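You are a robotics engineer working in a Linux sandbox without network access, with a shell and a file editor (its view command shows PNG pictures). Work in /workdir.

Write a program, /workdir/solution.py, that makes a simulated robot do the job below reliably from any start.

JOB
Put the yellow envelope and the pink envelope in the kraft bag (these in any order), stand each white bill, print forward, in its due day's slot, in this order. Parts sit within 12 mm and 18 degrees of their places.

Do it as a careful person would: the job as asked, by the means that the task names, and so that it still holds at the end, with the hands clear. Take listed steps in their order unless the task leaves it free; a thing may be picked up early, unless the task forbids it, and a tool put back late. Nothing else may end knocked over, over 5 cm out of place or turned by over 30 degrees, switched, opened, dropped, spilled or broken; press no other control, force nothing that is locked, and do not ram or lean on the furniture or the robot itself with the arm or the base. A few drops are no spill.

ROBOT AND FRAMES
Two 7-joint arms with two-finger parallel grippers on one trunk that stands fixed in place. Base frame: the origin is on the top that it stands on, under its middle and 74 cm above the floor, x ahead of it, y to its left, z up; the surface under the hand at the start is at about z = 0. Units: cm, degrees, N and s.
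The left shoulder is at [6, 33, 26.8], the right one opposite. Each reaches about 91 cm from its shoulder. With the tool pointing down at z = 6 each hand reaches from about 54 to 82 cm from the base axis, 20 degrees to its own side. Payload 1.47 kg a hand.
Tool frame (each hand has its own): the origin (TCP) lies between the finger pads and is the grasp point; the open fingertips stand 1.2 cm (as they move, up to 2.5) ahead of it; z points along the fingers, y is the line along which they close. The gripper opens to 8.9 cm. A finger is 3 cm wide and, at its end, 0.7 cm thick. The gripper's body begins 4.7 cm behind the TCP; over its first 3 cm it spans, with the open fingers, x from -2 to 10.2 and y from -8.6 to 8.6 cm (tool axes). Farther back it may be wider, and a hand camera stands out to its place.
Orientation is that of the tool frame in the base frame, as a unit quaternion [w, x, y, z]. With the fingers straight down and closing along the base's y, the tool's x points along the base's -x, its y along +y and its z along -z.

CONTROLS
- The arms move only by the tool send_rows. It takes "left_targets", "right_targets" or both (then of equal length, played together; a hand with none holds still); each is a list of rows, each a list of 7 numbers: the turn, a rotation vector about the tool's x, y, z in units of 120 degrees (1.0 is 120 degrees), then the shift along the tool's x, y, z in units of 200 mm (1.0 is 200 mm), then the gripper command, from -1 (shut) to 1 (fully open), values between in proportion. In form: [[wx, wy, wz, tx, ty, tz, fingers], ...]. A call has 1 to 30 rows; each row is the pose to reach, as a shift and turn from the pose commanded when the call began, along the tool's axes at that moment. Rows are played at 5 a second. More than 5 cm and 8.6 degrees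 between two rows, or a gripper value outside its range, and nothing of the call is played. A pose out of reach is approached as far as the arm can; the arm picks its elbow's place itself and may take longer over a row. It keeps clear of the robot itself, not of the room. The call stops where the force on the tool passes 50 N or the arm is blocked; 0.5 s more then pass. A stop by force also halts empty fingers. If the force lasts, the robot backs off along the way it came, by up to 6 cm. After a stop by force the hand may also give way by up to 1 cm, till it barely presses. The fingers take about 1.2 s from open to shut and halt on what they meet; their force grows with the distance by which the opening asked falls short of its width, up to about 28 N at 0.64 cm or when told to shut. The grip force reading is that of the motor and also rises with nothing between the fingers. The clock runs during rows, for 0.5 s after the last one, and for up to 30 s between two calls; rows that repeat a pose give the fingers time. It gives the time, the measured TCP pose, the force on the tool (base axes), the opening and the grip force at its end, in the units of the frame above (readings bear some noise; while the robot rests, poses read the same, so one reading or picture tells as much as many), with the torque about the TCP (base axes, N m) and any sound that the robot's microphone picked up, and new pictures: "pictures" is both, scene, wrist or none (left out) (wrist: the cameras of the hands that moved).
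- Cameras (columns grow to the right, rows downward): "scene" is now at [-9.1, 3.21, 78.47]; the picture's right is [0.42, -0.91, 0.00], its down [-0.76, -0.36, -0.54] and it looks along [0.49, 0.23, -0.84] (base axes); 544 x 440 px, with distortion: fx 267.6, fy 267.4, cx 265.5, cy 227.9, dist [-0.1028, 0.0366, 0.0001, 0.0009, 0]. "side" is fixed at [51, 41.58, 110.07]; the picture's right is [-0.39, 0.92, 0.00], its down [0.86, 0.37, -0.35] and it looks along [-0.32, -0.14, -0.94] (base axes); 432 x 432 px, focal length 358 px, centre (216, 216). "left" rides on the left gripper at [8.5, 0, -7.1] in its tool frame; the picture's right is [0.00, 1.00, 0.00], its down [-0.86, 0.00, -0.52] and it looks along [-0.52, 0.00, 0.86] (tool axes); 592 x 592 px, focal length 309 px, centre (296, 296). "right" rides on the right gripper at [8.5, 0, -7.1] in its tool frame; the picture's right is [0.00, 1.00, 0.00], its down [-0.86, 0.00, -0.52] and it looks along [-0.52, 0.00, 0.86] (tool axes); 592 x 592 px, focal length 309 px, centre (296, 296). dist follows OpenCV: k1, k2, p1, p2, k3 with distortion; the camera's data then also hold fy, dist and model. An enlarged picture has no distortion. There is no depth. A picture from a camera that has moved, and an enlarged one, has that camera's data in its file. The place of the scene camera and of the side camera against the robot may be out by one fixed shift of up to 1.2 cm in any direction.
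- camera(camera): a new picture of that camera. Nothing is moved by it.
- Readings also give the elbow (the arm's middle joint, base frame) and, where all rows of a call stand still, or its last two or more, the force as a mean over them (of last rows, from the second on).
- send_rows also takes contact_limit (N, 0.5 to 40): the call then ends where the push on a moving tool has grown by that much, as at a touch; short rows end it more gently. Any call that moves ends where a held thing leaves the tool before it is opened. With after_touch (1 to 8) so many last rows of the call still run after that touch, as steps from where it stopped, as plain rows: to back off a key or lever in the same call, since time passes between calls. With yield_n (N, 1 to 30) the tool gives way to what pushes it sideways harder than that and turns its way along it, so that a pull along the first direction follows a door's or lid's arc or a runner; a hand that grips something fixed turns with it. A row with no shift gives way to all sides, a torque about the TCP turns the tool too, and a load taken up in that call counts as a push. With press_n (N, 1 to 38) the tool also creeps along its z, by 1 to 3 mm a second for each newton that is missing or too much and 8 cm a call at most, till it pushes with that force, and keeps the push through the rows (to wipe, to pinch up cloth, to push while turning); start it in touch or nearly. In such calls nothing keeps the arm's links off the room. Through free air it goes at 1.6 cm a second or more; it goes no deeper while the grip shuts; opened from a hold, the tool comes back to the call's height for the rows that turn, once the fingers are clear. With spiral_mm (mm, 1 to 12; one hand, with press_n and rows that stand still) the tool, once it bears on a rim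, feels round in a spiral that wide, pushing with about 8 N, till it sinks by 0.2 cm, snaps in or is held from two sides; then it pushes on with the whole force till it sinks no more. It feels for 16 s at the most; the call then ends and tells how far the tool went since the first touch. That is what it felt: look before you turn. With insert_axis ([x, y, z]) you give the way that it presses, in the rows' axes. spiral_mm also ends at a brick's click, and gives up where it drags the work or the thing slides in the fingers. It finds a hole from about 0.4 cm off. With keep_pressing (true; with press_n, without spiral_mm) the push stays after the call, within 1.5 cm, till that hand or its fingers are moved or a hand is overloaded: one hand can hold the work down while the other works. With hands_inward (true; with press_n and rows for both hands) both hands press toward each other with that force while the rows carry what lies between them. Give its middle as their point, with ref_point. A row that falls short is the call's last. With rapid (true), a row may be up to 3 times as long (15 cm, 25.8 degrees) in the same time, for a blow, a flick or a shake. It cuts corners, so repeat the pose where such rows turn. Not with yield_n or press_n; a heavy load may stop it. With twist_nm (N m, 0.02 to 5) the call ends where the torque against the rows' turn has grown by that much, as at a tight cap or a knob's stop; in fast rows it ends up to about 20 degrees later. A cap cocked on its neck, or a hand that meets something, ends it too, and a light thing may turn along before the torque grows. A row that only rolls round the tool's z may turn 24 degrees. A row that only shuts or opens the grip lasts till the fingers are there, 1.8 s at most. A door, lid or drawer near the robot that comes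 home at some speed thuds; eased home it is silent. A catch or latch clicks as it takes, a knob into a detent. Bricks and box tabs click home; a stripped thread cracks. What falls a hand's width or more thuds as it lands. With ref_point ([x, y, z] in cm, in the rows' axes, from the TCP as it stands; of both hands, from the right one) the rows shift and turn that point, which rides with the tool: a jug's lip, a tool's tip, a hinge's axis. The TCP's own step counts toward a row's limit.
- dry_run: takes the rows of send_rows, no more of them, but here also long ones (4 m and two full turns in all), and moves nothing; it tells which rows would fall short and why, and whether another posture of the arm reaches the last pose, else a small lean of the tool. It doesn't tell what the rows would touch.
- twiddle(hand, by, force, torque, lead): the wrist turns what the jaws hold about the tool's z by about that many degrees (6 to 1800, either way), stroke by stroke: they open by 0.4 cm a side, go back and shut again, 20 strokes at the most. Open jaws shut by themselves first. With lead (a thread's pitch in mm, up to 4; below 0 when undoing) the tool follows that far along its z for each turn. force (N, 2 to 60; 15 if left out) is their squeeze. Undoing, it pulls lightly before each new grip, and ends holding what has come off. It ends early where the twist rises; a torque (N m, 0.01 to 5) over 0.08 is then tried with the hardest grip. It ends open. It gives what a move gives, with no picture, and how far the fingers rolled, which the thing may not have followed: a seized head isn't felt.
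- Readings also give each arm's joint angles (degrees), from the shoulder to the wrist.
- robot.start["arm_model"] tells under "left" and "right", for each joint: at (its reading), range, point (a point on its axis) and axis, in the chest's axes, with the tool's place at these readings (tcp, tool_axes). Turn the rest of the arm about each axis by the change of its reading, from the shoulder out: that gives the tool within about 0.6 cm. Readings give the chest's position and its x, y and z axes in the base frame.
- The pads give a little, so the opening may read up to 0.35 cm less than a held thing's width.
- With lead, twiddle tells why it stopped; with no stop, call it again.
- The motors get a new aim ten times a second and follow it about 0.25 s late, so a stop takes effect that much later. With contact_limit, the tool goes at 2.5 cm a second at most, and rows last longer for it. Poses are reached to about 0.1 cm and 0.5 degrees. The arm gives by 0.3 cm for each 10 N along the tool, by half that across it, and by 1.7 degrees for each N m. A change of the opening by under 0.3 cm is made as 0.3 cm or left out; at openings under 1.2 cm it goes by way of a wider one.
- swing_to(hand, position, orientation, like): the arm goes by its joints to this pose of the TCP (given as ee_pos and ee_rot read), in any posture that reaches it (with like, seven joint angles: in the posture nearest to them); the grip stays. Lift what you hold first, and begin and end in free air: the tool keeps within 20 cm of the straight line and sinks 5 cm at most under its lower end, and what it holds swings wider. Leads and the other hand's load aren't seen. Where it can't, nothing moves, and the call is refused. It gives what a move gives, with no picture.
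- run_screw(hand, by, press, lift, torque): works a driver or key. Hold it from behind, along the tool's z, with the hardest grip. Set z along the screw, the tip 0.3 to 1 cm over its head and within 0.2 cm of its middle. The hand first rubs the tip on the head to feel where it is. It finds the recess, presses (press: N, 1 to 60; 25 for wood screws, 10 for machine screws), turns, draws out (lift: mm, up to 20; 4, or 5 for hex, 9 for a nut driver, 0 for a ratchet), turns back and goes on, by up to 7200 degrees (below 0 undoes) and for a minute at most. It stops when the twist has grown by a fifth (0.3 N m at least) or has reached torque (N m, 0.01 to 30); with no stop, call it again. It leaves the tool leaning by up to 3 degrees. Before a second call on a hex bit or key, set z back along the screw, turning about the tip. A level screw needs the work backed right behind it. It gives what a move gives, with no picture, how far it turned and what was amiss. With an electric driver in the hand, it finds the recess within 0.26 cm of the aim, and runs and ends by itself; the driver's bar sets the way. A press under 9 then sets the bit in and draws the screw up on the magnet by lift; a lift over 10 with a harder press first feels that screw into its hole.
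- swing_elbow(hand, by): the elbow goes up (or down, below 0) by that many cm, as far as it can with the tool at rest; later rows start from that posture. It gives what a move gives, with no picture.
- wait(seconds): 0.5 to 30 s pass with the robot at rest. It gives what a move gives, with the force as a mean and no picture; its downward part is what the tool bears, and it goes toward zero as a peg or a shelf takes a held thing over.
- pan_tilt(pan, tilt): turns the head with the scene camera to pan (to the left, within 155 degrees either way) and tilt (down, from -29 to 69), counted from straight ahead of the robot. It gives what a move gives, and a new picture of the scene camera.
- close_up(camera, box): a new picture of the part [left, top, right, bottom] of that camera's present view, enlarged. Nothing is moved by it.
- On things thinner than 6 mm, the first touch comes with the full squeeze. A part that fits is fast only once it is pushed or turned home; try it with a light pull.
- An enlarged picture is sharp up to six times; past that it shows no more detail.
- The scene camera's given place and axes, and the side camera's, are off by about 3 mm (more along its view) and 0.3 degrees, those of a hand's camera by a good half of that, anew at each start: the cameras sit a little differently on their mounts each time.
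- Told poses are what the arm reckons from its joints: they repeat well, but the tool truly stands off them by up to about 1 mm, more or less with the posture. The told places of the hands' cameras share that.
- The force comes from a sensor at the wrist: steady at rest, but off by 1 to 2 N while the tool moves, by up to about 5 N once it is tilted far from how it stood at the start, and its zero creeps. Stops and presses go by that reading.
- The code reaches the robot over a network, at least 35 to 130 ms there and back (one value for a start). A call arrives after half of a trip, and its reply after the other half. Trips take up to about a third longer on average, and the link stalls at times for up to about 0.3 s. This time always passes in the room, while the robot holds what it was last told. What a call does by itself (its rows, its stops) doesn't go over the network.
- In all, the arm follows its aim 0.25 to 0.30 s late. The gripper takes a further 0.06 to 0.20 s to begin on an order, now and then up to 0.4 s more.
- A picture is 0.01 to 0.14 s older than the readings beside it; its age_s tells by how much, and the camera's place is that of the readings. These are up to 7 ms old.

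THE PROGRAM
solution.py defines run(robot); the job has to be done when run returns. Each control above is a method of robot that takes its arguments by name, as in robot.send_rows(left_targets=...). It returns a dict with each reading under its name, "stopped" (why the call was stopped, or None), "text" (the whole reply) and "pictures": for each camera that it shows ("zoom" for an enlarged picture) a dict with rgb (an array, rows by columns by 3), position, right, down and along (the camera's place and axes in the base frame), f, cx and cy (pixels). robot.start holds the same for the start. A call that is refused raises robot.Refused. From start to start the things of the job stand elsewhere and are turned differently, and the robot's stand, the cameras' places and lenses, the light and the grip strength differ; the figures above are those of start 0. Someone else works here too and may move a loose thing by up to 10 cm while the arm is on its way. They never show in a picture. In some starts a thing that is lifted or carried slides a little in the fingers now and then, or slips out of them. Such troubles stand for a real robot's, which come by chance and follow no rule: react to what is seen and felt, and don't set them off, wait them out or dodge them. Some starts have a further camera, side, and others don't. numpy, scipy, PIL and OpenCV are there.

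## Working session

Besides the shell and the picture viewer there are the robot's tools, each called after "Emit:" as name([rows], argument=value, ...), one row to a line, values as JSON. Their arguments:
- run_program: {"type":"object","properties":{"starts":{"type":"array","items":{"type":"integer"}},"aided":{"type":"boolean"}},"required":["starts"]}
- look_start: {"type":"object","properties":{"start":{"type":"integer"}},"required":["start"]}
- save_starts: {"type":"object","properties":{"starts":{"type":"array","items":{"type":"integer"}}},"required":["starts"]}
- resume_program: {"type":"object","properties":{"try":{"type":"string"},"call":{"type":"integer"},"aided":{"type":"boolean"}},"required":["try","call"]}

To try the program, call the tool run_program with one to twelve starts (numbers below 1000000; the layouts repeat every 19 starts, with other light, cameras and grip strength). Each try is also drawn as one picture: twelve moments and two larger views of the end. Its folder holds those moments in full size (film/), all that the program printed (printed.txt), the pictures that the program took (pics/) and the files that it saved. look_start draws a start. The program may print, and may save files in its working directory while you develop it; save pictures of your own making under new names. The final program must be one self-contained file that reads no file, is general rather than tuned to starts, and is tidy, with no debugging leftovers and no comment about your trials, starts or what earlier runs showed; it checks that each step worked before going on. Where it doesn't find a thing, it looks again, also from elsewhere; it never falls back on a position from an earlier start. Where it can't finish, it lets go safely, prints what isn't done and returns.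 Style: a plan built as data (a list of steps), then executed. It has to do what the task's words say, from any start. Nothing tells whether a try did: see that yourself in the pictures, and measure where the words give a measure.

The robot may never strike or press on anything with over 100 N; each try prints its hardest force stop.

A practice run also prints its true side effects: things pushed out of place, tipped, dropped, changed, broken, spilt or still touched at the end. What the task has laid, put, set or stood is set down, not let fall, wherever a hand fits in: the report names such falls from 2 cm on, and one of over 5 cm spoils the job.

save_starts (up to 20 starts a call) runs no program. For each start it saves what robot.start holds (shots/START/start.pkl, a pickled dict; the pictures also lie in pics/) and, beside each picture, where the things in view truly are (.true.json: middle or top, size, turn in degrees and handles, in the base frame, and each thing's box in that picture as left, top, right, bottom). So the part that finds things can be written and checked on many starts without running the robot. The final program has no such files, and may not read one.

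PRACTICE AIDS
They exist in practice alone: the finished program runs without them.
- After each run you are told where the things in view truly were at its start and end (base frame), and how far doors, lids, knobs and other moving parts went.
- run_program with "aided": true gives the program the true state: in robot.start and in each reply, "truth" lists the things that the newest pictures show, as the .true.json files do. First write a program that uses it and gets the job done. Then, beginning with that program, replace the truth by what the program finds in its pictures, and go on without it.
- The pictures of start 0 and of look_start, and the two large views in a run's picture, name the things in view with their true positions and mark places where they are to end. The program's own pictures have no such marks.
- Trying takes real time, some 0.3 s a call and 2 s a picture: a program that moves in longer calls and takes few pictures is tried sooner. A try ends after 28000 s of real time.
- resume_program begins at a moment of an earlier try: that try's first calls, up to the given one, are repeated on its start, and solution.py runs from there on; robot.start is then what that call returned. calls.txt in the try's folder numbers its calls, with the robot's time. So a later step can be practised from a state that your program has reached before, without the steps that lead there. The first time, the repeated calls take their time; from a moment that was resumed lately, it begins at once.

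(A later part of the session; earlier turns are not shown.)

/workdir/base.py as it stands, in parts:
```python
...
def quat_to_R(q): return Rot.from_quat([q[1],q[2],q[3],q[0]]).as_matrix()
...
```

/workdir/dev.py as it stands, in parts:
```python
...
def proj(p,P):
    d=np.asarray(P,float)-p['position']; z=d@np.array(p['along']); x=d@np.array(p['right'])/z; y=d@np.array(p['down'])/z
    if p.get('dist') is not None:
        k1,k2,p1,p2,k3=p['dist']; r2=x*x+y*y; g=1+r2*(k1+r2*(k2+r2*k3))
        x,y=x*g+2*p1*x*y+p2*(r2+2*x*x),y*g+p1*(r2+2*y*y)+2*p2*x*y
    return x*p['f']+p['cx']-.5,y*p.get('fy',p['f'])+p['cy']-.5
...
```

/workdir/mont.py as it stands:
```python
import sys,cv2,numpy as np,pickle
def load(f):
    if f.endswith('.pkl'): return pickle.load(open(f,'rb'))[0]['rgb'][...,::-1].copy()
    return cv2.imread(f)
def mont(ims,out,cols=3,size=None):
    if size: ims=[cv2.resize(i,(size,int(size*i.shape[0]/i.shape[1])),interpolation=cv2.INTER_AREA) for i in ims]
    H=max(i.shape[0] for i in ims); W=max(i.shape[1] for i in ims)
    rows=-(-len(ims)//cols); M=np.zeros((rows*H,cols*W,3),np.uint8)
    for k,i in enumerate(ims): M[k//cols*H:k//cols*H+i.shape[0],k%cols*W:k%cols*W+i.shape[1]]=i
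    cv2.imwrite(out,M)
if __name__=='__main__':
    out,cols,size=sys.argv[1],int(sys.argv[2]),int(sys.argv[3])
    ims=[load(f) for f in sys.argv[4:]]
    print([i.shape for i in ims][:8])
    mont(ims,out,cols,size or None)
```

View /workdir/my/m1.png

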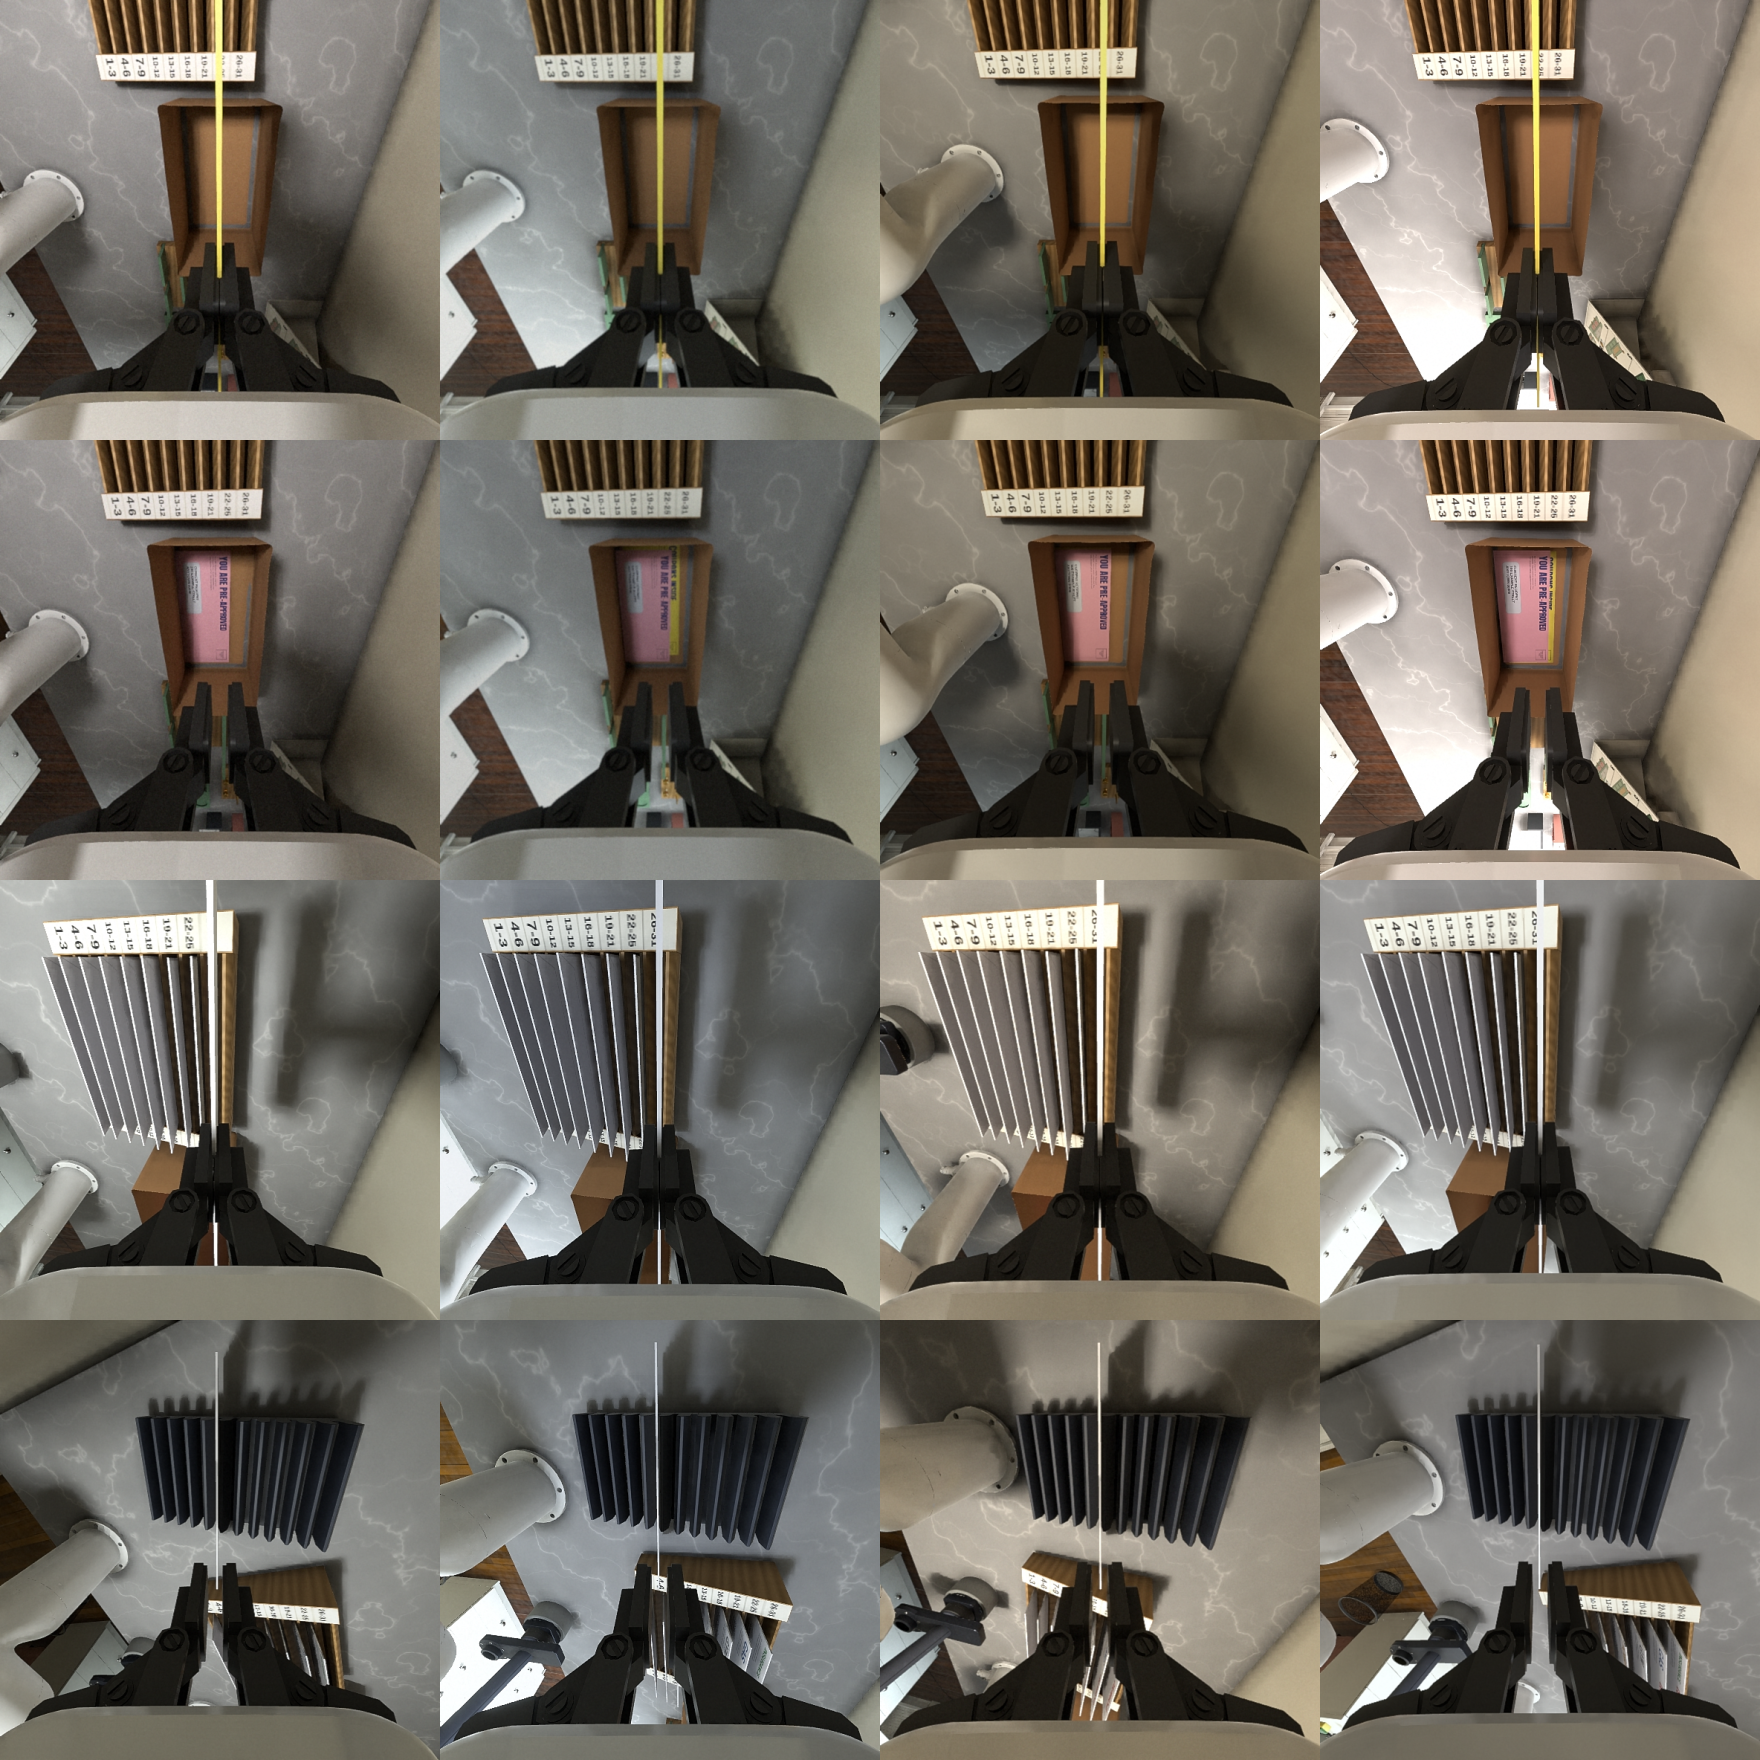

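```bash
mkdir -p /workdir/src && cd /workdir && cat > src/a_head.py <<'EOF'
"""Sort the mail: the yellow and the pink envelope into the kraft bag, then each bill into its due day's slot.

Lengths are in cm and angles in degrees, in the robot's base frame. The letter holder, the organizer
and the bag each have a Place, whose x points away from the robot, across the envelopes, and whose y
points to the left, along them.
"""
from dataclasses import dataclass
from functools import cached_property

import cv2
import numpy as np
from scipy.spatial.transform import Rotation

UP = np.array([0.0, 0.0, 1.0])

# An envelope, standing on its long edge.
LENGTH, HEIGHT = 24.1, 10.5

# The letter holder: the top edges of the envelopes in its compartments, front to back.
COMPARTMENTS = 11
HOLDER_X = 2.2 * (np.arange(COMPARTMENTS) - 5)
HOLDER_Z = 11.58 + 0.4 * np.arange(COMPARTMENTS)
HOLDER_LEAN = 10.0

# The organizer: its slots, front to back, and the white label strips on its two sloping rails.
LAST_DAY_OF_SLOT = (3, 6, 9, 12, 15, 18, 21, 25, 31)
SLOT_X = -9.65 + 2.4 * np.arange(len(LAST_DAY_OF_SLOT))
SLOT_FLOOR = 1.2 + 0.5 * np.arange(len(LAST_DAY_OF_SLOT))
STRIP_X, STRIP_Y = (-11.7, 11.4), (12.3, 15.5)
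STRIP_Z, STRIP_SLOPE = 7.7, 0.5 / 2.4

# The bag: half its width and length, and the height of its rim.
BAG_X, BAG_Y, BAG_RIM = 7.5, 14.0, 16.0


# ---------------------------------------------------------------- geometry

def turn(axis, degrees):
    return Rotation.from_euler(axis, degrees, degrees=True).as_matrix()


def grid(xs, ys, zs):
    """All combinations of the coordinates, as rows."""
    return np.stack(np.meshgrid(xs, ys, zs, indexing="ij"), -1).reshape(-1, 3).astype(float)


def around(reach, step):
    """Even steps from -reach to reach, with zero among them."""
    count = round(reach / step)
    return step * np.arange(-count, count + 1)


@dataclass(frozen=True)
class Place:
    """Where a thing stands on the table."""
    x: float
    y: float
    yaw: float = 0.0

    def at(self, points):
        """Points of the thing, in the base frame."""
        return np.asarray(points, float) @ turn("z", self.yaw).T + [self.x, self.y, 0]

    def local(self, points):
        return (np.asarray(points, float) - [self.x, self.y, 0]) @ turn("z", self.yaw)

    def shifted(self, x=0.0, y=0.0, yaw=0.0):
        return Place(*self.at([x, y, 0])[:2], self.yaw + yaw)

    def gap(self, other):
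        """How far the ends of an envelope travel from this place to the other."""
        return np.hypot(self.x - other.x, self.y - other.y) + np.radians(abs(self.yaw - other.yaw)) * LENGTH / 2

    def upward(self, lean):
        """The way up an envelope that stands here and leans back."""
        return turn("z", self.yaw) @ turn("y", lean) @ UP

    def tool(self, lean=0.0):
        """The tool's axes, pointing down along such an envelope, with the camera on the left."""
        return turn("z", self.yaw) @ turn("y", lean) @ np.array([[0, 1, 0], [1, 0, 0], [0, 0, -1.0]])


EOF
cat > src/b_see.py <<'EOF'
# ---------------------------------------------------------------- seeing

def ramp(values, low, high):
    return np.clip((values - low) / (high - low), 0, 1)


class View:
    """A picture with its camera, and maps of what its pixels look like."""

    def __init__(self, picture):
        self.picture = picture
        self.position = np.array(picture["position"], float)
        self.axes = np.array([picture["right"], picture["down"], picture["along"]], float)
        self.rgb = picture["rgb"].astype(np.float32) + 8

    def pixels(self, points):
        return self.project((np.asarray(points) - self.position) @ self.axes.T)

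    def project(self, seen):
        """Columns and rows of points that are given in the camera's axes."""
        camera = self.picture
        depth = np.maximum(seen[..., 2], 1)
        x, y = seen[..., 0] / depth, seen[..., 1] / depth
        if camera.get("dist") is not None:
            k1, k2, p1, p2, k3 = map(float, camera["dist"])
            r2 = x * x + y * y
            gain = 1 + r2 * (k1 + r2 * (k2 + r2 * k3))
            x, y = (x * gain + 2 * p1 * x * y + p2 * (r2 + 2 * x * x),
                    y * gain + 2 * p2 * x * y + p1 * (r2 + 2 * y * y))
        return x * camera["f"] + camera["cx"] - 0.5, y * camera.get("fy", camera["f"]) + camera["cy"] - 0.5

    @staticmethod
    def lookup(image, columns, rows):
        return cv2.remap(image, np.atleast_2d(columns).astype(np.float32), np.atleast_2d(rows).astype(np.float32),
                         cv2.INTER_LINEAR, borderMode=cv2.BORDER_REPLICATE)

    def sample(self, image, points):
        """The values of a map at points of the base frame."""
        return self.lookup(image, *self.pixels(points)).reshape(np.shape(points)[:-1] + image.shape[2:])

    def box(self, points):
        """The part of the picture that holds the points."""
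        columns, rows = self.pixels(points)
        height, width = self.rgb.shape[:2]
        corners = [columns.min(), rows.min(), columns.max(), rows.max()]
        return [int(value) for value in np.clip(corners, 0, [width, height, width, height])]

    @cached_property
    def light(self):
        return np.log(self.rgb[..., :2].mean(-1))

    @cached_property
    def pale(self):
        return np.log(self.rgb.min(-1))

    @cached_property
    def brown(self):
        red, green, blue = cv2.split(cv2.GaussianBlur(self.rgb, (0, 0), 0.7))
        return ramp(np.log(red / blue), 0.35, 0.65) * ramp(np.log(red / green), 0.0, 0.12)

    @cached_property
    def ridge(self):
        """Thin bright lines, such as the top edges of envelopes."""
        lines = cv2.morphologyEx(cv2.GaussianBlur(self.light, (0, 0), 0.6), cv2.MORPH_TOPHAT, np.ones((7, 7)))
        return ramp(lines, 0.03, 0.5)


def search(view, score, start, reach, step):
    """The place near start that scores best, and its score.

    reach and step are given along the thing's x and y and in yaw. score(read) rates many places at once;
    read(image, points) gives it, for each of them, the values of a map at the thing's points.
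    """
    shifts = start.at(grid(around(reach[0], step[0]), around(reach[1], step[1]), [0]))
    origins = ((shifts - view.position) @ view.axes.T).astype(np.float32)[:, None]
    best = (start, -np.inf)
    for yaw in start.yaw + around(reach[2], step[2]):
        def read(image, points, axes=view.axes @ turn("z", yaw)):
            return view.lookup(image, *view.project(origins + (points @ axes.T).astype(np.float32)))
        scores = score(read)
        if scores.max() > best[1]:
            best = (Place(*shifts[scores.argmax(), :2], yaw), float(scores.max()))
    return best


def narrow(view, score, start, reach, rounds=3):
    """Search ever more finely."""
    reach = np.array(reach, float)
    for _ in range(rounds):
        start, value = search(view, score, start, reach, reach / 5)
        reach /= 3
    return start, value


def outline(xs, ys, inset, count=12):
    """Points that lie by inset within each side of a rectangle: its ends in x, then its ends in y."""
    along_x, along_y = np.linspace(xs[0] + 0.6, xs[1] - 0.6, count), np.linspace(ys[0] + 0.6, ys[1] - 0.6, count)
    return [grid([xs[0] + inset], along_y, [0]), grid([xs[1] - inset], along_y, [0]),
            grid(along_x, [ys[0] + inset], [0]), grid(along_x, [ys[1] - inset], [0])]


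def contrasts(read, image, xs, ys, lift, insets, most):
    """For each side of a rectangle, how far the map is higher just within it than just without."""
    total = 0
    for inset in insets:
        sides = zip(outline(xs, ys, inset), outline(xs, ys, -inset))
        total = total + np.array([np.clip(read(image, lift(inner)) - read(image, lift(outer)), -most, most).mean(1)
                                  for inner, outer in sides])
    return total / len(insets) / most


def on_rails(points):
    return points + np.outer(STRIP_Z + STRIP_SLOPE * points[:, 0], UP)


def on_rim(points):
    return points + BAG_RIM * UP


def spot_organizer(view, start, reach):
    """Roughly where two white strips flank a brown rack, or None."""
    along = np.linspace(-9.5, 9.5, 6)
    strips = [on_rails(grid(along, [side * 13.9], [0])) for side in (-1, 1)]
    racks = [on_rails(grid(along, [side * 10.5], [0])) for side in (-1, 1)]
    beyond = on_rails(grid([-13.5, 13.5], [-13.9, 13.9], [0]))
    middle = on_rails(grid(along, [-5, 0, 5], [0]))
    pale = cv2.GaussianBlur(view.pale, (0, 0), 1.0)

    def score(read):
        value = read(view.brown, middle).mean(1)
        for strip, rack in zip(strips, racks):
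            value = value * ramp(read(pale, strip) - read(pale, rack), 0, 1.2).mean(1)
        white = sum(read(pale, strip).mean(1) for strip in strips) / 2
        return value * (1 + ramp(white[:, None] - read(pale, beyond), 0, 0.5).mean(1)) / 2

    place, value = search(view, score, start, reach, (1, 1, 6))
    return place, value


def fit_organizer(view, start, reach=(1.5, 1.5, 5), sides=(-1, 1)):
    """The organizer's exact place by the outlines of its label strips, or None."""
    def edges(read, insets):
        return np.concatenate([contrasts(read, view.pale, STRIP_X, sorted(np.multiply(side, STRIP_Y)),
                                         on_rails, insets, 0.7) for side in sides])

    place, _ = narrow(view, lambda read: edges(read, (0.2, 0.5)).mean(0), start, reach, 1)
    place, value = narrow(view, lambda read: edges(read, (0.08, 0.2)).mean(0), place, (0.4, 0.4, 1.5))
    return place, value


def spot_bag(view, start, reach):
    """Roughly where a brown opening of the bag's size is, or None."""
    inside = on_rim(grid(np.linspace(-6, 6, 4), np.linspace(-12.5, 12.5, 7), [0]))
    plain = ramp(cv2.blur(view.ridge, (9, 9)), 0.25, 0.1) * view.brown

    def score(read):
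        sides = contrasts(read, view.brown, (-BAG_X, BAG_X), (-BAG_Y, BAG_Y), on_rim, (1.0,), 1)
        return read(plain, inside).mean(1) ** 2 * (1 + sides.mean(0)) / 2

    return search(view, score, start, reach, (1, 1, 8))


def fit_bag(view, start, reach=(3, 3, 8)):
    """The bag's exact place by its rim, seen from above, or None."""
    def edges(read, insets):
        return contrasts(read, view.brown, (-BAG_X, BAG_X), (-BAG_Y, BAG_Y), on_rim, insets, 1).mean(0)

    place, _ = narrow(view, lambda read: edges(read, (0.4, 1.0)), start, reach, 1)
    return narrow(view, lambda read: edges(read, (0.15, 0.4)), place, (0.7, 0.7, 2.5), 2)


def top_edges(compartments, count):
    along = np.linspace(-LENGTH / 2 + 0.6, LENGTH / 2 - 0.6, count)
    return np.concatenate([grid([HOLDER_X[k]], along, [HOLDER_Z[k]]) for k in compartments])


def spot_holder(view, start, reach, compartments):
    """The holder's place by the top edges of the envelopes in these compartments, or None."""
    wide = cv2.GaussianBlur(view.ridge * (1 - cv2.dilate(view.brown, np.ones((5, 5)))), (0, 0), 1.2)
    few, many = top_edges(compartments, 8), top_edges(compartments, 40)
    place, _ = search(view, lambda read: read(wide, few).mean(1), start, reach, (0.3, 1.5, 2))
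    return narrow(view, lambda read: read(view.ridge, many).mean(1), place, (0.4, 2, 2))


EOF
cat > t_see.py <<'EOF'
import pickle,glob,sys,time,json
exec(open('src/a_head.py').read()+open('src/b_see.py').read())
def load(f):
    p,r,T=pickle.load(open(f,'rb')); return View(p),r,T
def tplace(t): return Place(t['centre'][0],t['centre'][1],t.get('yaw',-90)+90)
def tedge(t):
    pl=tplace(t); return pl.shifted(x=5.25*np.sin(np.radians(t['tilt'])))
def tholder(T):
    P=[tedge(T[n]).shifted(x=-HOLDER_X[k]) for k,n in enumerate(NAMES)]
    return Place(np.mean([p.x for p in P]),np.mean([p.y for p in P]),P[0].yaw)
NAMES=['yellow envelope','pink envelope']+[n+' bill' for n in 'gas water cable rent insurance power phone gym dentist'.split()]
def err(a,t): return np.r_[t.local([a.x,a.y,0])[:2],a.yaw-t.yaw].round(2)
RUNS=sorted(glob.glob('runs/008_*')+glob.glob('runs/012_*'))
def files(tag): return [f for d in RUNS for f in sorted(glob.glob(f'{d}/*_{tag}.pkl'))]
EOF
cat > t1.py <<'EOF'
from t_see import *
for f in files('scene0'):
    v,r,T=load(f); t=time.time()
    o,s=spot_organizer(v,Place(35,5),(25,40,36)); t1=time.time()
    b,s2=spot_bag(v,Place(38,-20),(25,40,40)); t2=time.time()
    to=tplace(T['kraft bag']).shifted(-7,32.5)
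    print(f[5:17],err(o,to),round(s,2),err(b,tplace(T['kraft bag'])),round(s2,2),round(t1-t,1),round(t2-t1,1))
for f in files('hold0'):
    v,r,T=load(f); t=time.time(); to=tplace(T['kraft bag']).shifted(-7,32.5)
    h,s=spot_holder(v,to.shifted(2,34),(21,12,40),range(11)); t1=time.time()
    print(f[5:17],err(h,tholder(T)),round(s,2),round(t1-t,1),tholder(T).local(v.position).round(0))
EOF
python3 t1.py
```

```text
008_start0/0 [-2.8  0.   6. ] 0.84 [-0.8 -0.5  0. ] 0.84 0.1 0.2
008_start16/ [-0.8 -1.   0. ] 0.95 [-0.8 -0.5  0. ] 0.72 0.1 0.2
008_start5/0 [0.2 0.  0. ] 0.97 [-6.8  3.5  0. ] 0.73 0.1 0.2
008_start6/0 [0.2 0.  0. ] 0.99 [-6.8  4.5  0. ] 0.74 0.1 0.2
012_start20/ [0.2 1.  0. ] 0.9 [-0.8  0.5  0. ] 0.58 0.1 0.2
012_start21/ [1.2 0.  0. ] 0.98 [0.2 0.5 0. ] 0.79 0.1 0.2
012_start22/ [0.2 0.  0. ] 0.84 [-0.8  0.5  0. ] 0.52 0.1 0.2
012_start23/ [-0.8  1.   0. ] 0.95 [-0.8  0.5  0. ] 0.73 0.1 0.2
012_start26/ [-0.8  0.   0. ] 0.95 [-0.8 -0.5  0. ] 0.68 0.1 0.2
012_start27/ [0.2 1.  0. ] 1.0 [-6.8  4.5  0. ] 0.73 0.1 0.2
012_start28/ [-0.8  1.   0. ] 0.89 [0.2 1.5 0. ] 0.57 0.1 0.2
012_start29/ [0.2 0.  0. ] 0.97 [0.2 0.5 0. ] 0.72 0.1 0.2
012_start31/ [-0.8  0.   0. ] 0.98 [0.2 0.5 0. ] 0.86 0.1 0.2
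012_start32/ [1.2 0.  0. ] 0.95 [ 0.2 -0.5  0. ] 0.73 0.1 0.2
012_start33/ [0.2 1.  0. ] 0.97 [0.2 0.5 0. ] 0.76 0.1 0.2
012_start34/ [0.2 0.  0. ] 0.88 [-0.8  0.5  0. ] 0.77 0.1 0.2
012_start20/ [ 2.03 -0.21 -0.4 ] 0.83 0.2 [-3.  7. 49.]
012_start21/ [ 2.13 -0.42 -0.22] 0.77 0.3 [-7.  9. 49.]
012_start22/ [1.96 0.28 0.36] 0.79 0.3 [ 5. 11. 49.]
012_start23/ [ 2.3   0.22 -0.27] 0.86 0.3 [ 9. 10. 49.]
012_start26/ [ 0.06 -0.63  0.22] 0.79 0.3 [-10.  12.  49.]
012_start27/ [ 2.26 -0.44  0.36] 0.78 0.2 [-0.  8. 49.]
012_start28/ [ 2.24 -0.43 -0.42] 0.81 0.2 [ 1.  7. 49.]
012_start29/ [ 2.18  0.17 -0.53] 0.82 0.2 [ 3.  9. 49.]
012_start31/ [ 2.01 -0.12  0.13] 0.83 0.3 [ 9. 10. 49.]
012_start32/ [-0.08  0.15 -0.04] 0.77 0.3 [-13.   6.  49.]
012_start33/ [ 0.08 -0.5   0.16] 0.78 0.2 [-10.   8.  49.]
012_start34/ [-0.25  0.5   0.27] 0.9 0.3 [10.  9. 49.]
```

```bash
cd /workdir && cat > t2.py <<'EOF'
from t_see import *
np.set_printoptions(linewidth=200,precision=2,suppress=True)
def chroma(c): c=np.median(c.reshape(-1,3),0); return np.array([np.log(c[0]/c[1]),np.log(c[1]/c[2])])
for d in RUNS:
    v,r,T=load(glob.glob(d+'/*_read.pkl')[0]); H=tholder(T)
    out=[]
    for k in (0,1,4,8):
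        out.append(chroma(v.sample(v.rgb,H.at(top_edges([k],30))-0.3*H.upward(10))))
    o=tplace(T['kraft bag']).shifted(-7,32.5)
    v,r,T=load(glob.glob(d+'/*_org0.pkl')[0]); out.append(chroma(v.sample(v.rgb,o.at(on_rails(grid(np.linspace(-9,9,30),[-5,0,5],[0]))))))
    v,r,T=load(glob.glob(d+'/*_bag_yell.pkl')[0]); b=tplace(T['kraft bag']); out.append(chroma(v.sample(v.rgb,b.at(grid([-6.5,6.5],np.linspace(-9,9,30),[16])))))
    out.append(chroma(v.sample(v.rgb,b.at(grid([-12,12],np.linspace(-9,9,30),[0])))))
    for t in('yell','pink'):
        v,r,T=load(glob.glob(d+f'/*_bagged_{t}.pkl')[0]);b=tplace(T['kraft bag']); out.append(chroma(v.sample(v.rgb,b.at(grid([-2,0,1],np.linspace(-9,9,30),[0])))))
    print(d[9:],*out)
print('yellow pink white white wood bag table yellow pink')
EOF
python3 t2.py
```

```text
start0 [0.12 0.96] [0.35 0.04] [0.06 0.08] [0.05 0.06] [0.29 0.51] [0.38 0.55] [0.36 0.49] [0.07 0.73] [ 0.22 -0.03]
start16 [0.08 0.89] [ 0.3  -0.05] [0.02 0.01] [-0.01  0.02] [0.26 0.43] [0.34 0.44] [0.3 0.4] [0.07 0.79] [ 0.26 -0.1 ]
start5 [0.1 0.8] [ 0.35 -0.12] [0.05 0.  ] [ 0.03 -0.  ] [0.3  0.42] [0.39 0.45] [0.27 0.31] [0.14 0.81] [ 0.33 -0.06]
start6 [0.16 0.96] [ 0.4  -0.09] [0.11 0.09] [0.1  0.09] [0.38 0.54] [0.43 0.59] [0.38 0.56] [0.11 0.48] [0.3  0.03]
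start20 [0.18 0.44] [ 0.12 -0.02] [-0.01  0.01] [-0.01  0.01] [0.26 0.45] [0.41 0.47] [0.05 0.06] [0.11 0.85] [ 0.31 -0.06]
start21 [0.09 0.57] [ 0.25 -0.01] [0.04 0.03] [0.05 0.04] [0.28 0.46] [0.34 0.38] [0.05 0.05] [0.12 0.84] [ 0.33 -0.05]
start22 [0.04 0.52] [ 0.19 -0.07] [-0.03 -0.02] [-0.03 -0.04] [0.22 0.4 ] [0.3  0.42] [-0.01  0.04] [0.03 0.82] [ 0.29 -0.09]
start23 [0.07 0.83] [ 0.32 -0.09] [-0.   -0.01] [-0.01 -0.02] [0.28 0.45] [0.39 0.46] [0.23 0.24] [0.11 0.86] [ 0.32 -0.06]
start26 [0.09 0.77] [ 0.34 -0.08] [ 0.02 -0.02] [ 0.01 -0.01] [0.32 0.44] [0.38 0.49] [0.04 0.06] [0.1  0.84] [ 0.31 -0.06]
start27 [0.13 0.91] [0.37 0.01] [0.05 0.08] [0.06 0.08] [0.34 0.5 ] [0.42 0.56] [0.09 0.14] [0.14 0.96] [0.34 0.03]
start28 [0.13 0.71] [ 0.35 -0.07] [ 0.06 -0.  ] [ 0.06 -0.  ] [0.3  0.39] [0.36 0.4 ] [0.14 0.06] [0.1  0.77] [ 0.33 -0.13]
start29 [0.08 0.57] [ 0.25 -0.04] [0.02 0.01] [0.01 0.01] [0.28 0.41] [0.4  0.43] [0.1  0.08] [0.14 0.84] [ 0.36 -0.04]
start31 [0.13 0.58] [ 0.29 -0.01] [0.06 0.02] [0.07 0.02] [0.35 0.49] [0.43 0.47] [0.19 0.17] [0.17 0.89] [ 0.39 -0.01]
start32 [0.09 0.67] [ 0.28 -0.03] [0.02 0.02] [0.02 0.02] [0.29 0.46] [0.35 0.47] [0.01 0.06] [0.07 0.86] [ 0.28 -0.05]
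start33 [0.1  0.79] [ 0.34 -0.02] [0.04 0.04] [0.04 0.03] [0.33 0.48] [0.43 0.54] [0.18 0.14] [0.12 0.86] [ 0.34 -0.04]
start34 [0.14 0.62] [ 0.21 -0.01] [0. 0.] [0.04 0.04] [0.3  0.59] [0.42 0.49] [0.06 0.09] [0.13 0.88] [ 0.34 -0.03]
yellow pink white white wood bag table yellow pink
```

```bash
cd /workdir && python3 - <<'EOF'
s=open('src/b_see.py').read()
s=s.replace('''    inside = on_rim(grid(np.linspace(-6, 6, 4), np.linspace(-12.5, 12.5, 7), [0]))
''','''    inside = np.concatenate([grid(np.linspace(-6, 6, 4), np.linspace(-12.5, 12.5, 6), [BAG_RIM]),
                             grid([-6.5, 6.5], np.linspace(-12.5, 12.5, 6), [5])])
''')
s=s.replace('''def spot_holder(view, start, reach, compartments):
    """The holder's place by the top edges of the envelopes in these compartments, or None."""
    wide = cv2.GaussianBlur(view.ridge * (1 - cv2.dilate(view.brown, np.ones((5, 5)))), (0, 0), 1.2)
''','''def spot_holder(view, start, reach, compartments, organizer):
    """The holder's place by the top edges of the envelopes in these compartments, or None."""
    ridge = view.ridge.copy()
    rack = np.transpose(view.pixels(organizer.at(grid([-12, 12], [-13, 13], [5, 15])))).astype(np.int32)
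    cv2.fillConvexPoly(ridge, cv2.convexHull(rack), 0)
    wide = cv2.GaussianBlur(ridge, (0, 0), 1.2)
''').replace("lambda read: read(view.ridge, many)","lambda read: read(ridge, many)")
open('src/b_see.py','w').write(s)
EOF
cat > t1.py <<'EOF'
from t_see import *
np.set_printoptions(linewidth=200,precision=2,suppress=True)
rng=np.random.default_rng(0)
print('bag spot',[ (tuple(err(spot_bag(v,Place(38,-20),(25,40,40))[0],tplace(T['kraft bag'])).tolist())) for v,r,T in map(load,files('scene0'))])
for f in files('hold0'):
    v,r,T=load(f); t=time.time(); to=tplace(T['kraft bag']).shifted(-7,32.5)
    h,s=spot_holder(v,to.shifted(2,34),(21,12,40),range(11),to); t1=time.time()
    print(f[5:17],err(h,tholder(T)),round(s,2),round(t1-t,1),tholder(T).local(v.position).round(0))
for d in RUNS:
    v,r,T=load(glob.glob(d+'/*_org0.pkl')[0]); to=tplace(T['kraft bag']).shifted(-7,32.5)
    o,s=fit_organizer(v,to.shifted(*rng.uniform(-1,1,3)*[1,1,3])); E=[];S=[]
    for f in sorted(glob.glob(d+'/*_org_*.pkl')):
        v,r,T=load(f); o2,s2=fit_organizer(v,to.shifted(*rng.uniform(-1,1,3)*[1,1,3]),sides=(1,)); E.append(err(o2,to)); S.append(s2)
    E=np.array(E); B=[]
    for f in sorted(glob.glob(d+'/*_bag*.pkl')):
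        v,r,T=load(f); tb=tplace(T['kraft bag']); b,s3=fit_bag(v,tb.shifted(*rng.uniform(-1,1,3)*[2,2,5])); B.append(np.r_[err(b,tb),s3])
    print(d[9:],err(o,to),round(s,2),'|',E.mean(0),E.std(0),round(min(S),2),'| bag',np.mean(B,0),np.std(B,0))
EOF
python3 t1.py
```

```text
bag spot [(-0.8, 0.5, 0.0), (-0.8, -0.5, 0.0), (0.2, 0.5, 0.0), (0.2, 0.5, 0.0), (0.2, 0.5, 0.0), (0.2, 0.5, 0.0), (-0.8, -0.5, 0.0), (-0.8, 0.5, 0.0), (-0.8, -0.5, 0.0), (0.2, 1.5, 0.0), (0.2, 1.5, 0.0), (-0.8, 0.5, 0.0), (0.2, 0.5, 0.0), (0.2, 0.5, 0.0), (0.2, 0.5, 0.0), (-0.8, -0.5, 0.0)]
012_start20/ [-0.24 -0.34 -0.44] 0.82 0.2 [-3.  7. 49.]
012_start21/ [-0.14 -0.02 -0.27] 0.86 0.2 [-7.  9. 49.]
012_start22/ [-0.17  0.28  0.31] 0.91 0.3 [ 5. 11. 49.]
012_start23/ [ 2.3   0.22 -0.27] 0.86 0.2 [ 9. 10. 49.]
012_start26/ [ 0.06 -0.59  0.18] 0.79 0.3 [-10.  12.  49.]
012_start27/ [0.03 0.15 0.4 ] 0.9 0.3 [-0.  8. 49.]
012_start28/ [ 0.02 -0.39 -0.33] 0.88 0.3 [ 1.  7. 49.]
012_start29/ [ 2.18  0.17 -0.53] 0.82 0.3 [ 3.  9. 49.]
012_start31/ [-0.12 -0.07  0.18] 0.9 0.3 [ 9. 10. 49.]
012_start32/ [-0.08  0.15 -0.04] 0.77 0.3 [-13.   6.  49.]
012_start33/ [ 0.08 -0.5   0.16] 0.78 0.2 [-10.   8.  49.]
012_start34/ [-0.25  0.5   0.27] 0.9 0.2 [10.  9. 49.]
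start0 [0.47 0.35 0.01] 0.45 | [ 0.21  0.39 -0.05] [0.18 0.02 0.1 ] 0.64 | bag [0.07 0.35 0.54 0.59] [0.06 0.07 0.15 0.  ]
start16 [ 0.48  0.31 -0.04] 0.54 | [ 0.33  0.35 -0.15] [0.06 0.02 0.04] 0.57 | bag [-0.16  0.07  1.51  0.65] [0.03 0.03 0.77 0.01]
start5 [ 0.39  0.1  -0.06] 0.8 | [ 0.35  0.09 -0.11] [0.03 0.01 0.05] 0.61 | bag [-0.39  0.24 -0.8   0.65] [0.01 0.04 0.72 0.03]
start6 [0.4  0.03 0.13] 0.76 | [0.4  0.08 0.16] [0.04 0.02 0.13] 0.64 | bag [-0.02  0.31  0.47  0.52] [0.02 0.02 0.33 0.01]
start20 [-0.09 -0.12  0.09] 0.82 | [-0.15 -0.16 -0.13] [0.04 0.02 0.09] 0.63 | bag [0.21 0.88 0.33 0.53] [0.09 0.06 0.14 0.01]
start21 [-0.01  0.17 -0.09] 0.86 | [-0.02  0.18 -0.1 ] [0.03 0.02 0.08] 0.67 | bag [0.25 0.54 0.64 0.57] [0.01 0.04 0.22 0.01]
start22 [ 0.01  0.11 -0.15] 0.6 | [-0.07  0.21 -0.19] [0.05 0.02 0.07] 0.67 | bag [ 0.08  0.14 -0.06  0.52] [0.02 0.14 0.33 0.03]
start23 [0.41 0.05 0.23] 0.63 | [0.24 0.08 0.02] [0.04 0.02 0.05] 0.59 | bag [-0.45  0.98  0.97  0.52] [0.1  0.04 0.4  0.01]
start26 [0.43 0.02 0.35] 0.47 | [0.24 0.03 0.17] [0.07 0.02 0.04] 0.65 | bag [0.26 0.6  0.33 0.56] [0.02 0.1  0.13 0.01]
start27 [0.28 0.07 0.23] 0.52 | [0.2  0.18 0.05] [0.06 0.02 0.07] 0.6 | bag [0.26 1.14 0.08 0.5 ] [0.08 0.03 0.05 0.01]
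start28 [ 0.22  0.12 -0.2 ] 0.73 | [ 0.18  0.14 -0.14] [0.03 0.01 0.05] 0.64 | bag [0.24 0.69 0.62 0.49] [0.02 0.04 0.3  0.  ]
start29 [ 0.18  0.09 -0.  ] 0.78 | [ 0.16  0.11 -0.07] [0.04 0.02 0.09] 0.61 | bag [ 0.05  0.78 -0.02  0.51] [0.13 0.04 0.67 0.04]
start31 [ 0.02 -0.11  0.02] 0.69 | [-0.   -0.07  0.07] [0.04 0.01 0.08] 0.67 | bag [-0.29  1.21  0.66  0.57] [0.02 0.03 0.2  0.02]
start32 [0.22 0.16 0.1 ] 0.52 | [ 0.11  0.25 -0.08] [0.1  0.01 0.07] 0.57 | bag [-0.02  0.53  0.4   0.54] [0.05 0.09 0.19 0.  ]
start33 [ 0.23 -0.13 -0.07] 0.49 | [ 0.16  0.38 -0.  ] [0.05 0.03 0.1 ] 0.64 | bag [-0.18  0.81  0.35  0.55] [0.07 0.04 0.48 0.02]
start34 [-0.01  0.34  0.03] 0.63 | [-0.01  0.44  0.05] [0.05 0.03 0.07] 0.67 | bag [ 0.13  0.87 -0.39  0.57] [0.02 0.05 0.17 0.01]
```

```bash
cd /workdir && cat > t2.py <<'EOF'
from t_see import *
from scipy.optimize import least_squares
np.set_printoptions(linewidth=200,precision=2,suppress=True)
obs=[]
d_=np.arange(-1,1.001,0.02)
for ri,d in enumerate(RUNS):
  for f in sorted(glob.glob(d+'/*_org0.pkl')+glob.glob(d+'/*_hold0.pkl')+glob.glob(d+'/*_org_[yp]*.pkl')+glob.glob(d+'/*_org_rent.pkl')+glob.glob(d+'/*_org_cabl.pkl')+glob.glob(d+'/*_bag_yell.pkl')):
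    v,r,T=load(f); to=tplace(pickle.load(open(glob.glob(d+'/*_org0.pkl')[0],'rb'))[2]['kraft bag']).shifted(-7,32.5)
    right='bag_' in f
    sides=(-1,) if right else (1,) if 'org_' in f else (-1,1)
    lin=v.rgb.min(-1)
    for s in sides:
      for name,pts,dirn in (('x0',grid([STRIP_X[0]],s*np.linspace(13,15,8),[0]),[-1,0,0]),('x1',grid([STRIP_X[1]],s*np.linspace(13,15,8),[0]),[1,0,0]),
            ('yi',grid(np.linspace(-10,-3,20),[s*STRIP_Y[0]],[0]),[0,-s,0]),('yi',grid(np.linspace(3,10,20),[s*STRIP_Y[0]],[0]),[0,-s,0]),('yo',grid(np.linspace(-10,-3,20),[s*STRIP_Y[1]],[0]),[0,s,0]),('yo',grid(np.linspace(3,10,20),[s*STRIP_Y[1]],[0]),[0,s,0])):
        prof=np.array([np.median(v.sample(lin,to.at(on_rails(pts+t*np.array(dirn))))) for t in d_])
        g=-np.gradient(cv2.GaussianBlur(prof[None],(0,0),2)[0]); i=g[10:-10].argmax()+10
        P=on_rails(pts.mean(0)[None]+d_[i]*np.array(dirn))[0]
        obs.append((ri*2+right,name,s,to.local(v.position),P,f))
def res(q):
    x0,x1,yi,yo,z0,sl=q[:6]; off=q[6:].reshape(-1,2); R=[]
    for ri,name,s,c,P,f in obs:
        dd=P-c; t=(z0+sl*c[0]-c[2])/(dd[2]-sl*dd[0]); Q=c+t*dd; Q=Q[:2]-off[ri]
        R.append({'x0':Q[0]-x0,'x1':Q[0]-x1,'yi':Q[1]-s*yi,'yo':Q[1]-s*yo}[name])
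    return np.r_[R,0.05*off.ravel()]
q=least_squares(res,np.r_[STRIP_X,STRIP_Y,STRIP_Z,STRIP_SLOPE,np.zeros(4*len(RUNS))],loss='soft_l1',f_scale=0.05).x
np.set_printoptions(precision=3); print(q[:6]); np.set_printoptions(precision=2);print(q[6:].reshape(-1,4)); R=res(q)[:len(obs)]
for n in('x0','x1','yi','yo'): m=np.array([o[1]==n for o in obs]); print(n,np.median(abs(R[m])),(abs(R[m])>0.25).mean())
EOF
python3 t2.py; python3 mont.py my/m1.png 3 0 runs/012_start33/*_org0.pkl runs/012_start33/*_org_yell.pkl runs/008_start0/*_org_gym*.pkl >/dev/null
```

```text
[-11.637  11.62   12.458  15.624   7.71    0.207]
[[ 0.14  0.27 -0.04  0.13]
 [ 0.18  0.21 -0.18 -0.18]
 [ 0.25 -0.02 -0.39  0.04]
 [ 0.26 -0.02 -0.2   0.07]
 [-0.27 -0.24  0.28  0.05]
 [-0.13  0.08  0.2  -0.46]
 [-0.15  0.05  0.07 -0.34]
 [ 0.13 -0.04 -0.45  0.22]
 [ 0.06 -0.13  0.24 -0.36]
 [ 0.05  0.03  0.15  0.32]
 [ 0.05  0.03  0.17 -0.05]
 [ 0.02  0.02  0.15 -0.03]
 [-0.16 -0.22 -0.37  0.52]
 [-0.08  0.1  -0.1  -0.09]
 [ 0.02  0.23 -0.21 -0.06]
 [-0.12  0.32  0.38  0.17]]
x0 0.044869426221235464 0.0
x1 0.060736774556386486 0.05952380952380952
yi 0.04582547781179347 0.05952380952380952
yo 0.034533563121461164 0.05952380952380952
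```

View /workdir/my/m1.png

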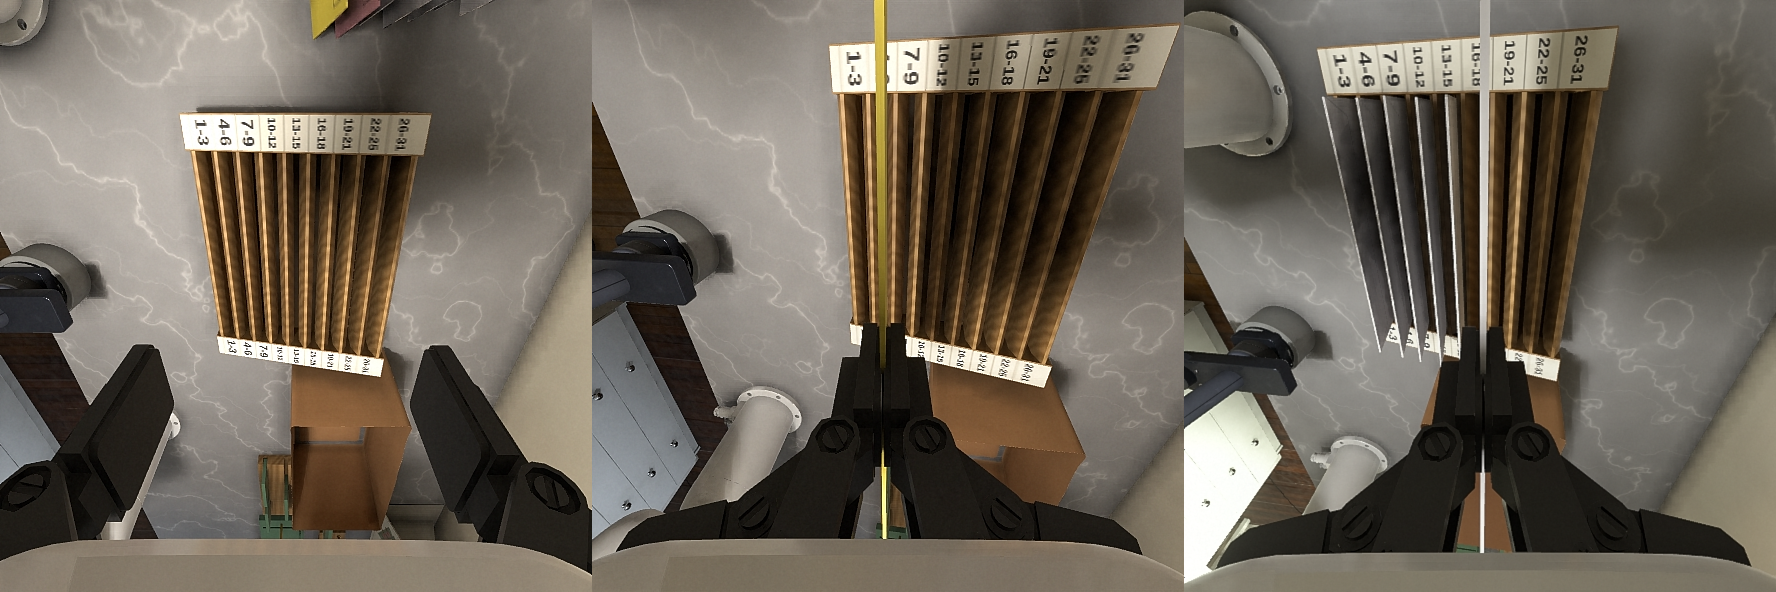

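```bash
cd /workdir && python3 - <<'EOF'
s=open('src/a_head.py').read()
s=s.replace("STRIP_X, STRIP_Y = (-11.7, 11.4), (12.3, 15.5)","STRIP_X, STRIP_Y = (-11.63, 11.63), (12.46, 15.62)")
open('src/a_head.py','w').write(s)
s=open('src/b_see.py').read()
s=s.replace('''    return narrow(view, lambda read: read(ridge, many).mean(1), place, (0.4, 2, 2))
''','''    fits = [narrow(view, lambda read: read(ridge, many).mean(1), place.shifted(x=shift), (0.5, 2, 2))
            for shift in (-2.2, 0, 2.2)]
    return max(fits, key=lambda fit: fit[1])
''')
s+='''def fit_top_edge(view, start, height, reach=0.9):
    """The place of the middle of an envelope's top edge, seen edge-on from above, or None."""
    def line(read, along):
        middle, front, back = (read(view.light, grid([x], along, [height])) for x in (0, -0.25, 0.25))
        return np.clip(middle - np.maximum(front, back), -0.1, 0.5) + 0.3 * (2 * middle - front - back).clip(0, 2)

    stretch = np.linspace(-8, 10.5, 40)
    place, _ = search(view, lambda read: line(read, stretch).mean(1), start, (reach, 0, 3), (0.05, 1, 0.3))
    edge = cv2.GaussianBlur(view.light, (0, 0), 1.0)
    place, _ = narrow(view, lambda read: read(edge, grid([0], stretch, [height])).mean(1), place, (0.1, 1e-6, 0.5), 2)
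    along = LENGTH / 2 + around(2.2, 0.025)
    middle, front, back = (view.sample(view.light, place.at(grid([x], along, [height]))) for x in (0, -0.25, 0.25))
    ridge = middle - (front + back) / 2
    window = 16
    fall = np.convolve(ridge, np.r_[-np.ones(window), np.ones(window)] / window, "same")[window:-window]
    end = along[window:-window][fall.argmax()]
    whole = view.sample(view.light, place.at(grid([0, -0.3, 0.3], stretch, [height]))).reshape(3, -1)
    return place.shifted(y=end - LENGTH / 2), float(np.mean(whole[0] - whole[1:].max(0) > 0.08)), float(fall.max())


def mirror_scores(view, position, axes):
    """How well the fingers in a wrist picture mirror each other about each of MIRROR_SHIFTS."""
    across = around(3.5, 0.01)
    patch = view.sample(view.light, position + grid([1.5], across, np.arange(-1.5, 2.6, 0.05)) @ axes.T)
    patch = patch.reshape(len(across), -1)
    dark = np.percentile(patch[(abs(across) > 0.7) & (abs(across) < 1.1)], 50)
    edges = np.gradient(cv2.GaussianBlur(ramp(patch, dark + 0.3, dark + 0.7), (0, 0), 2), axis=0)
    middle = len(across) // 2
    offsets = np.arange(15, 270)
    return np.array([-np.sum(edges[middle + shift + offsets] * edges[middle + shift - offsets]) for shift in range(-70, 71)])


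'''
open('src/b_see.py','w').write(s)
EOF
cat > t2.py <<'EOF'
from t_see import *
from base import quat_to_R
np.set_printoptions(linewidth=220,precision=2,suppress=True)
rng=np.random.default_rng(0)
for d in RUNS:
    res={'left':[],'right':[]}
    for f in sorted(glob.glob(d+'/*_hover_*.pkl')):
        v,r,T=load(f); n=[n for n in NAMES if n[:4]==f[-8:-4]][0]
        h=min(('left','right'),key=lambda h:np.linalg.norm(v.position-r[h+'_ee_pos']))
        te=tedge(T[n]); z=T[n]['centre'][2]+5.17
        e,s1,s2=fit_top_edge(v,te.shifted(*rng.uniform(-1,1,3)*[.5,1,1.5]),z)
        m=mirror_scores(v,np.array(r[h+'_ee_pos']),quat_to_R(r[h+'_ee_rot']))
        res[h].append(np.r_[err(e,te),s1,s2,(m.argmax()-70)/100])
    for h in res:
        A=np.array(res[h]); print(d[9:],h[0],np.median(A,0),'sd',A.std(0)[[0,1,2,5]],'min',A.min(0)[3:5],'resid %.2f'%(np.median(A[:,0])-np.median(A[:,5])))
EOF
python3 t2.py
```

```text
Traceback (most recent call last):
  File "/workdir/t2.py", line 12, in <module>
    m=mirror_scores(v,np.array(r[h+'_ee_pos']),quat_to_R(r[h+'_ee_rot']))
  File "<string>", line 296, in mirror_scores
  File "<string>", line 121, in sample
  File "<string>", line 116, in lookup
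cv2.error: OpenCV(4.12.0) /io/opencv/modules/imgproc/src/imgwarp.cpp:1713: error: (-215:Assertion failed) dst.cols < SHRT_MAX && dst.rows < SHRT_MAX && src.cols < SHRT_MAX && src.rows < SHRT_MAX in function 'remap'
```

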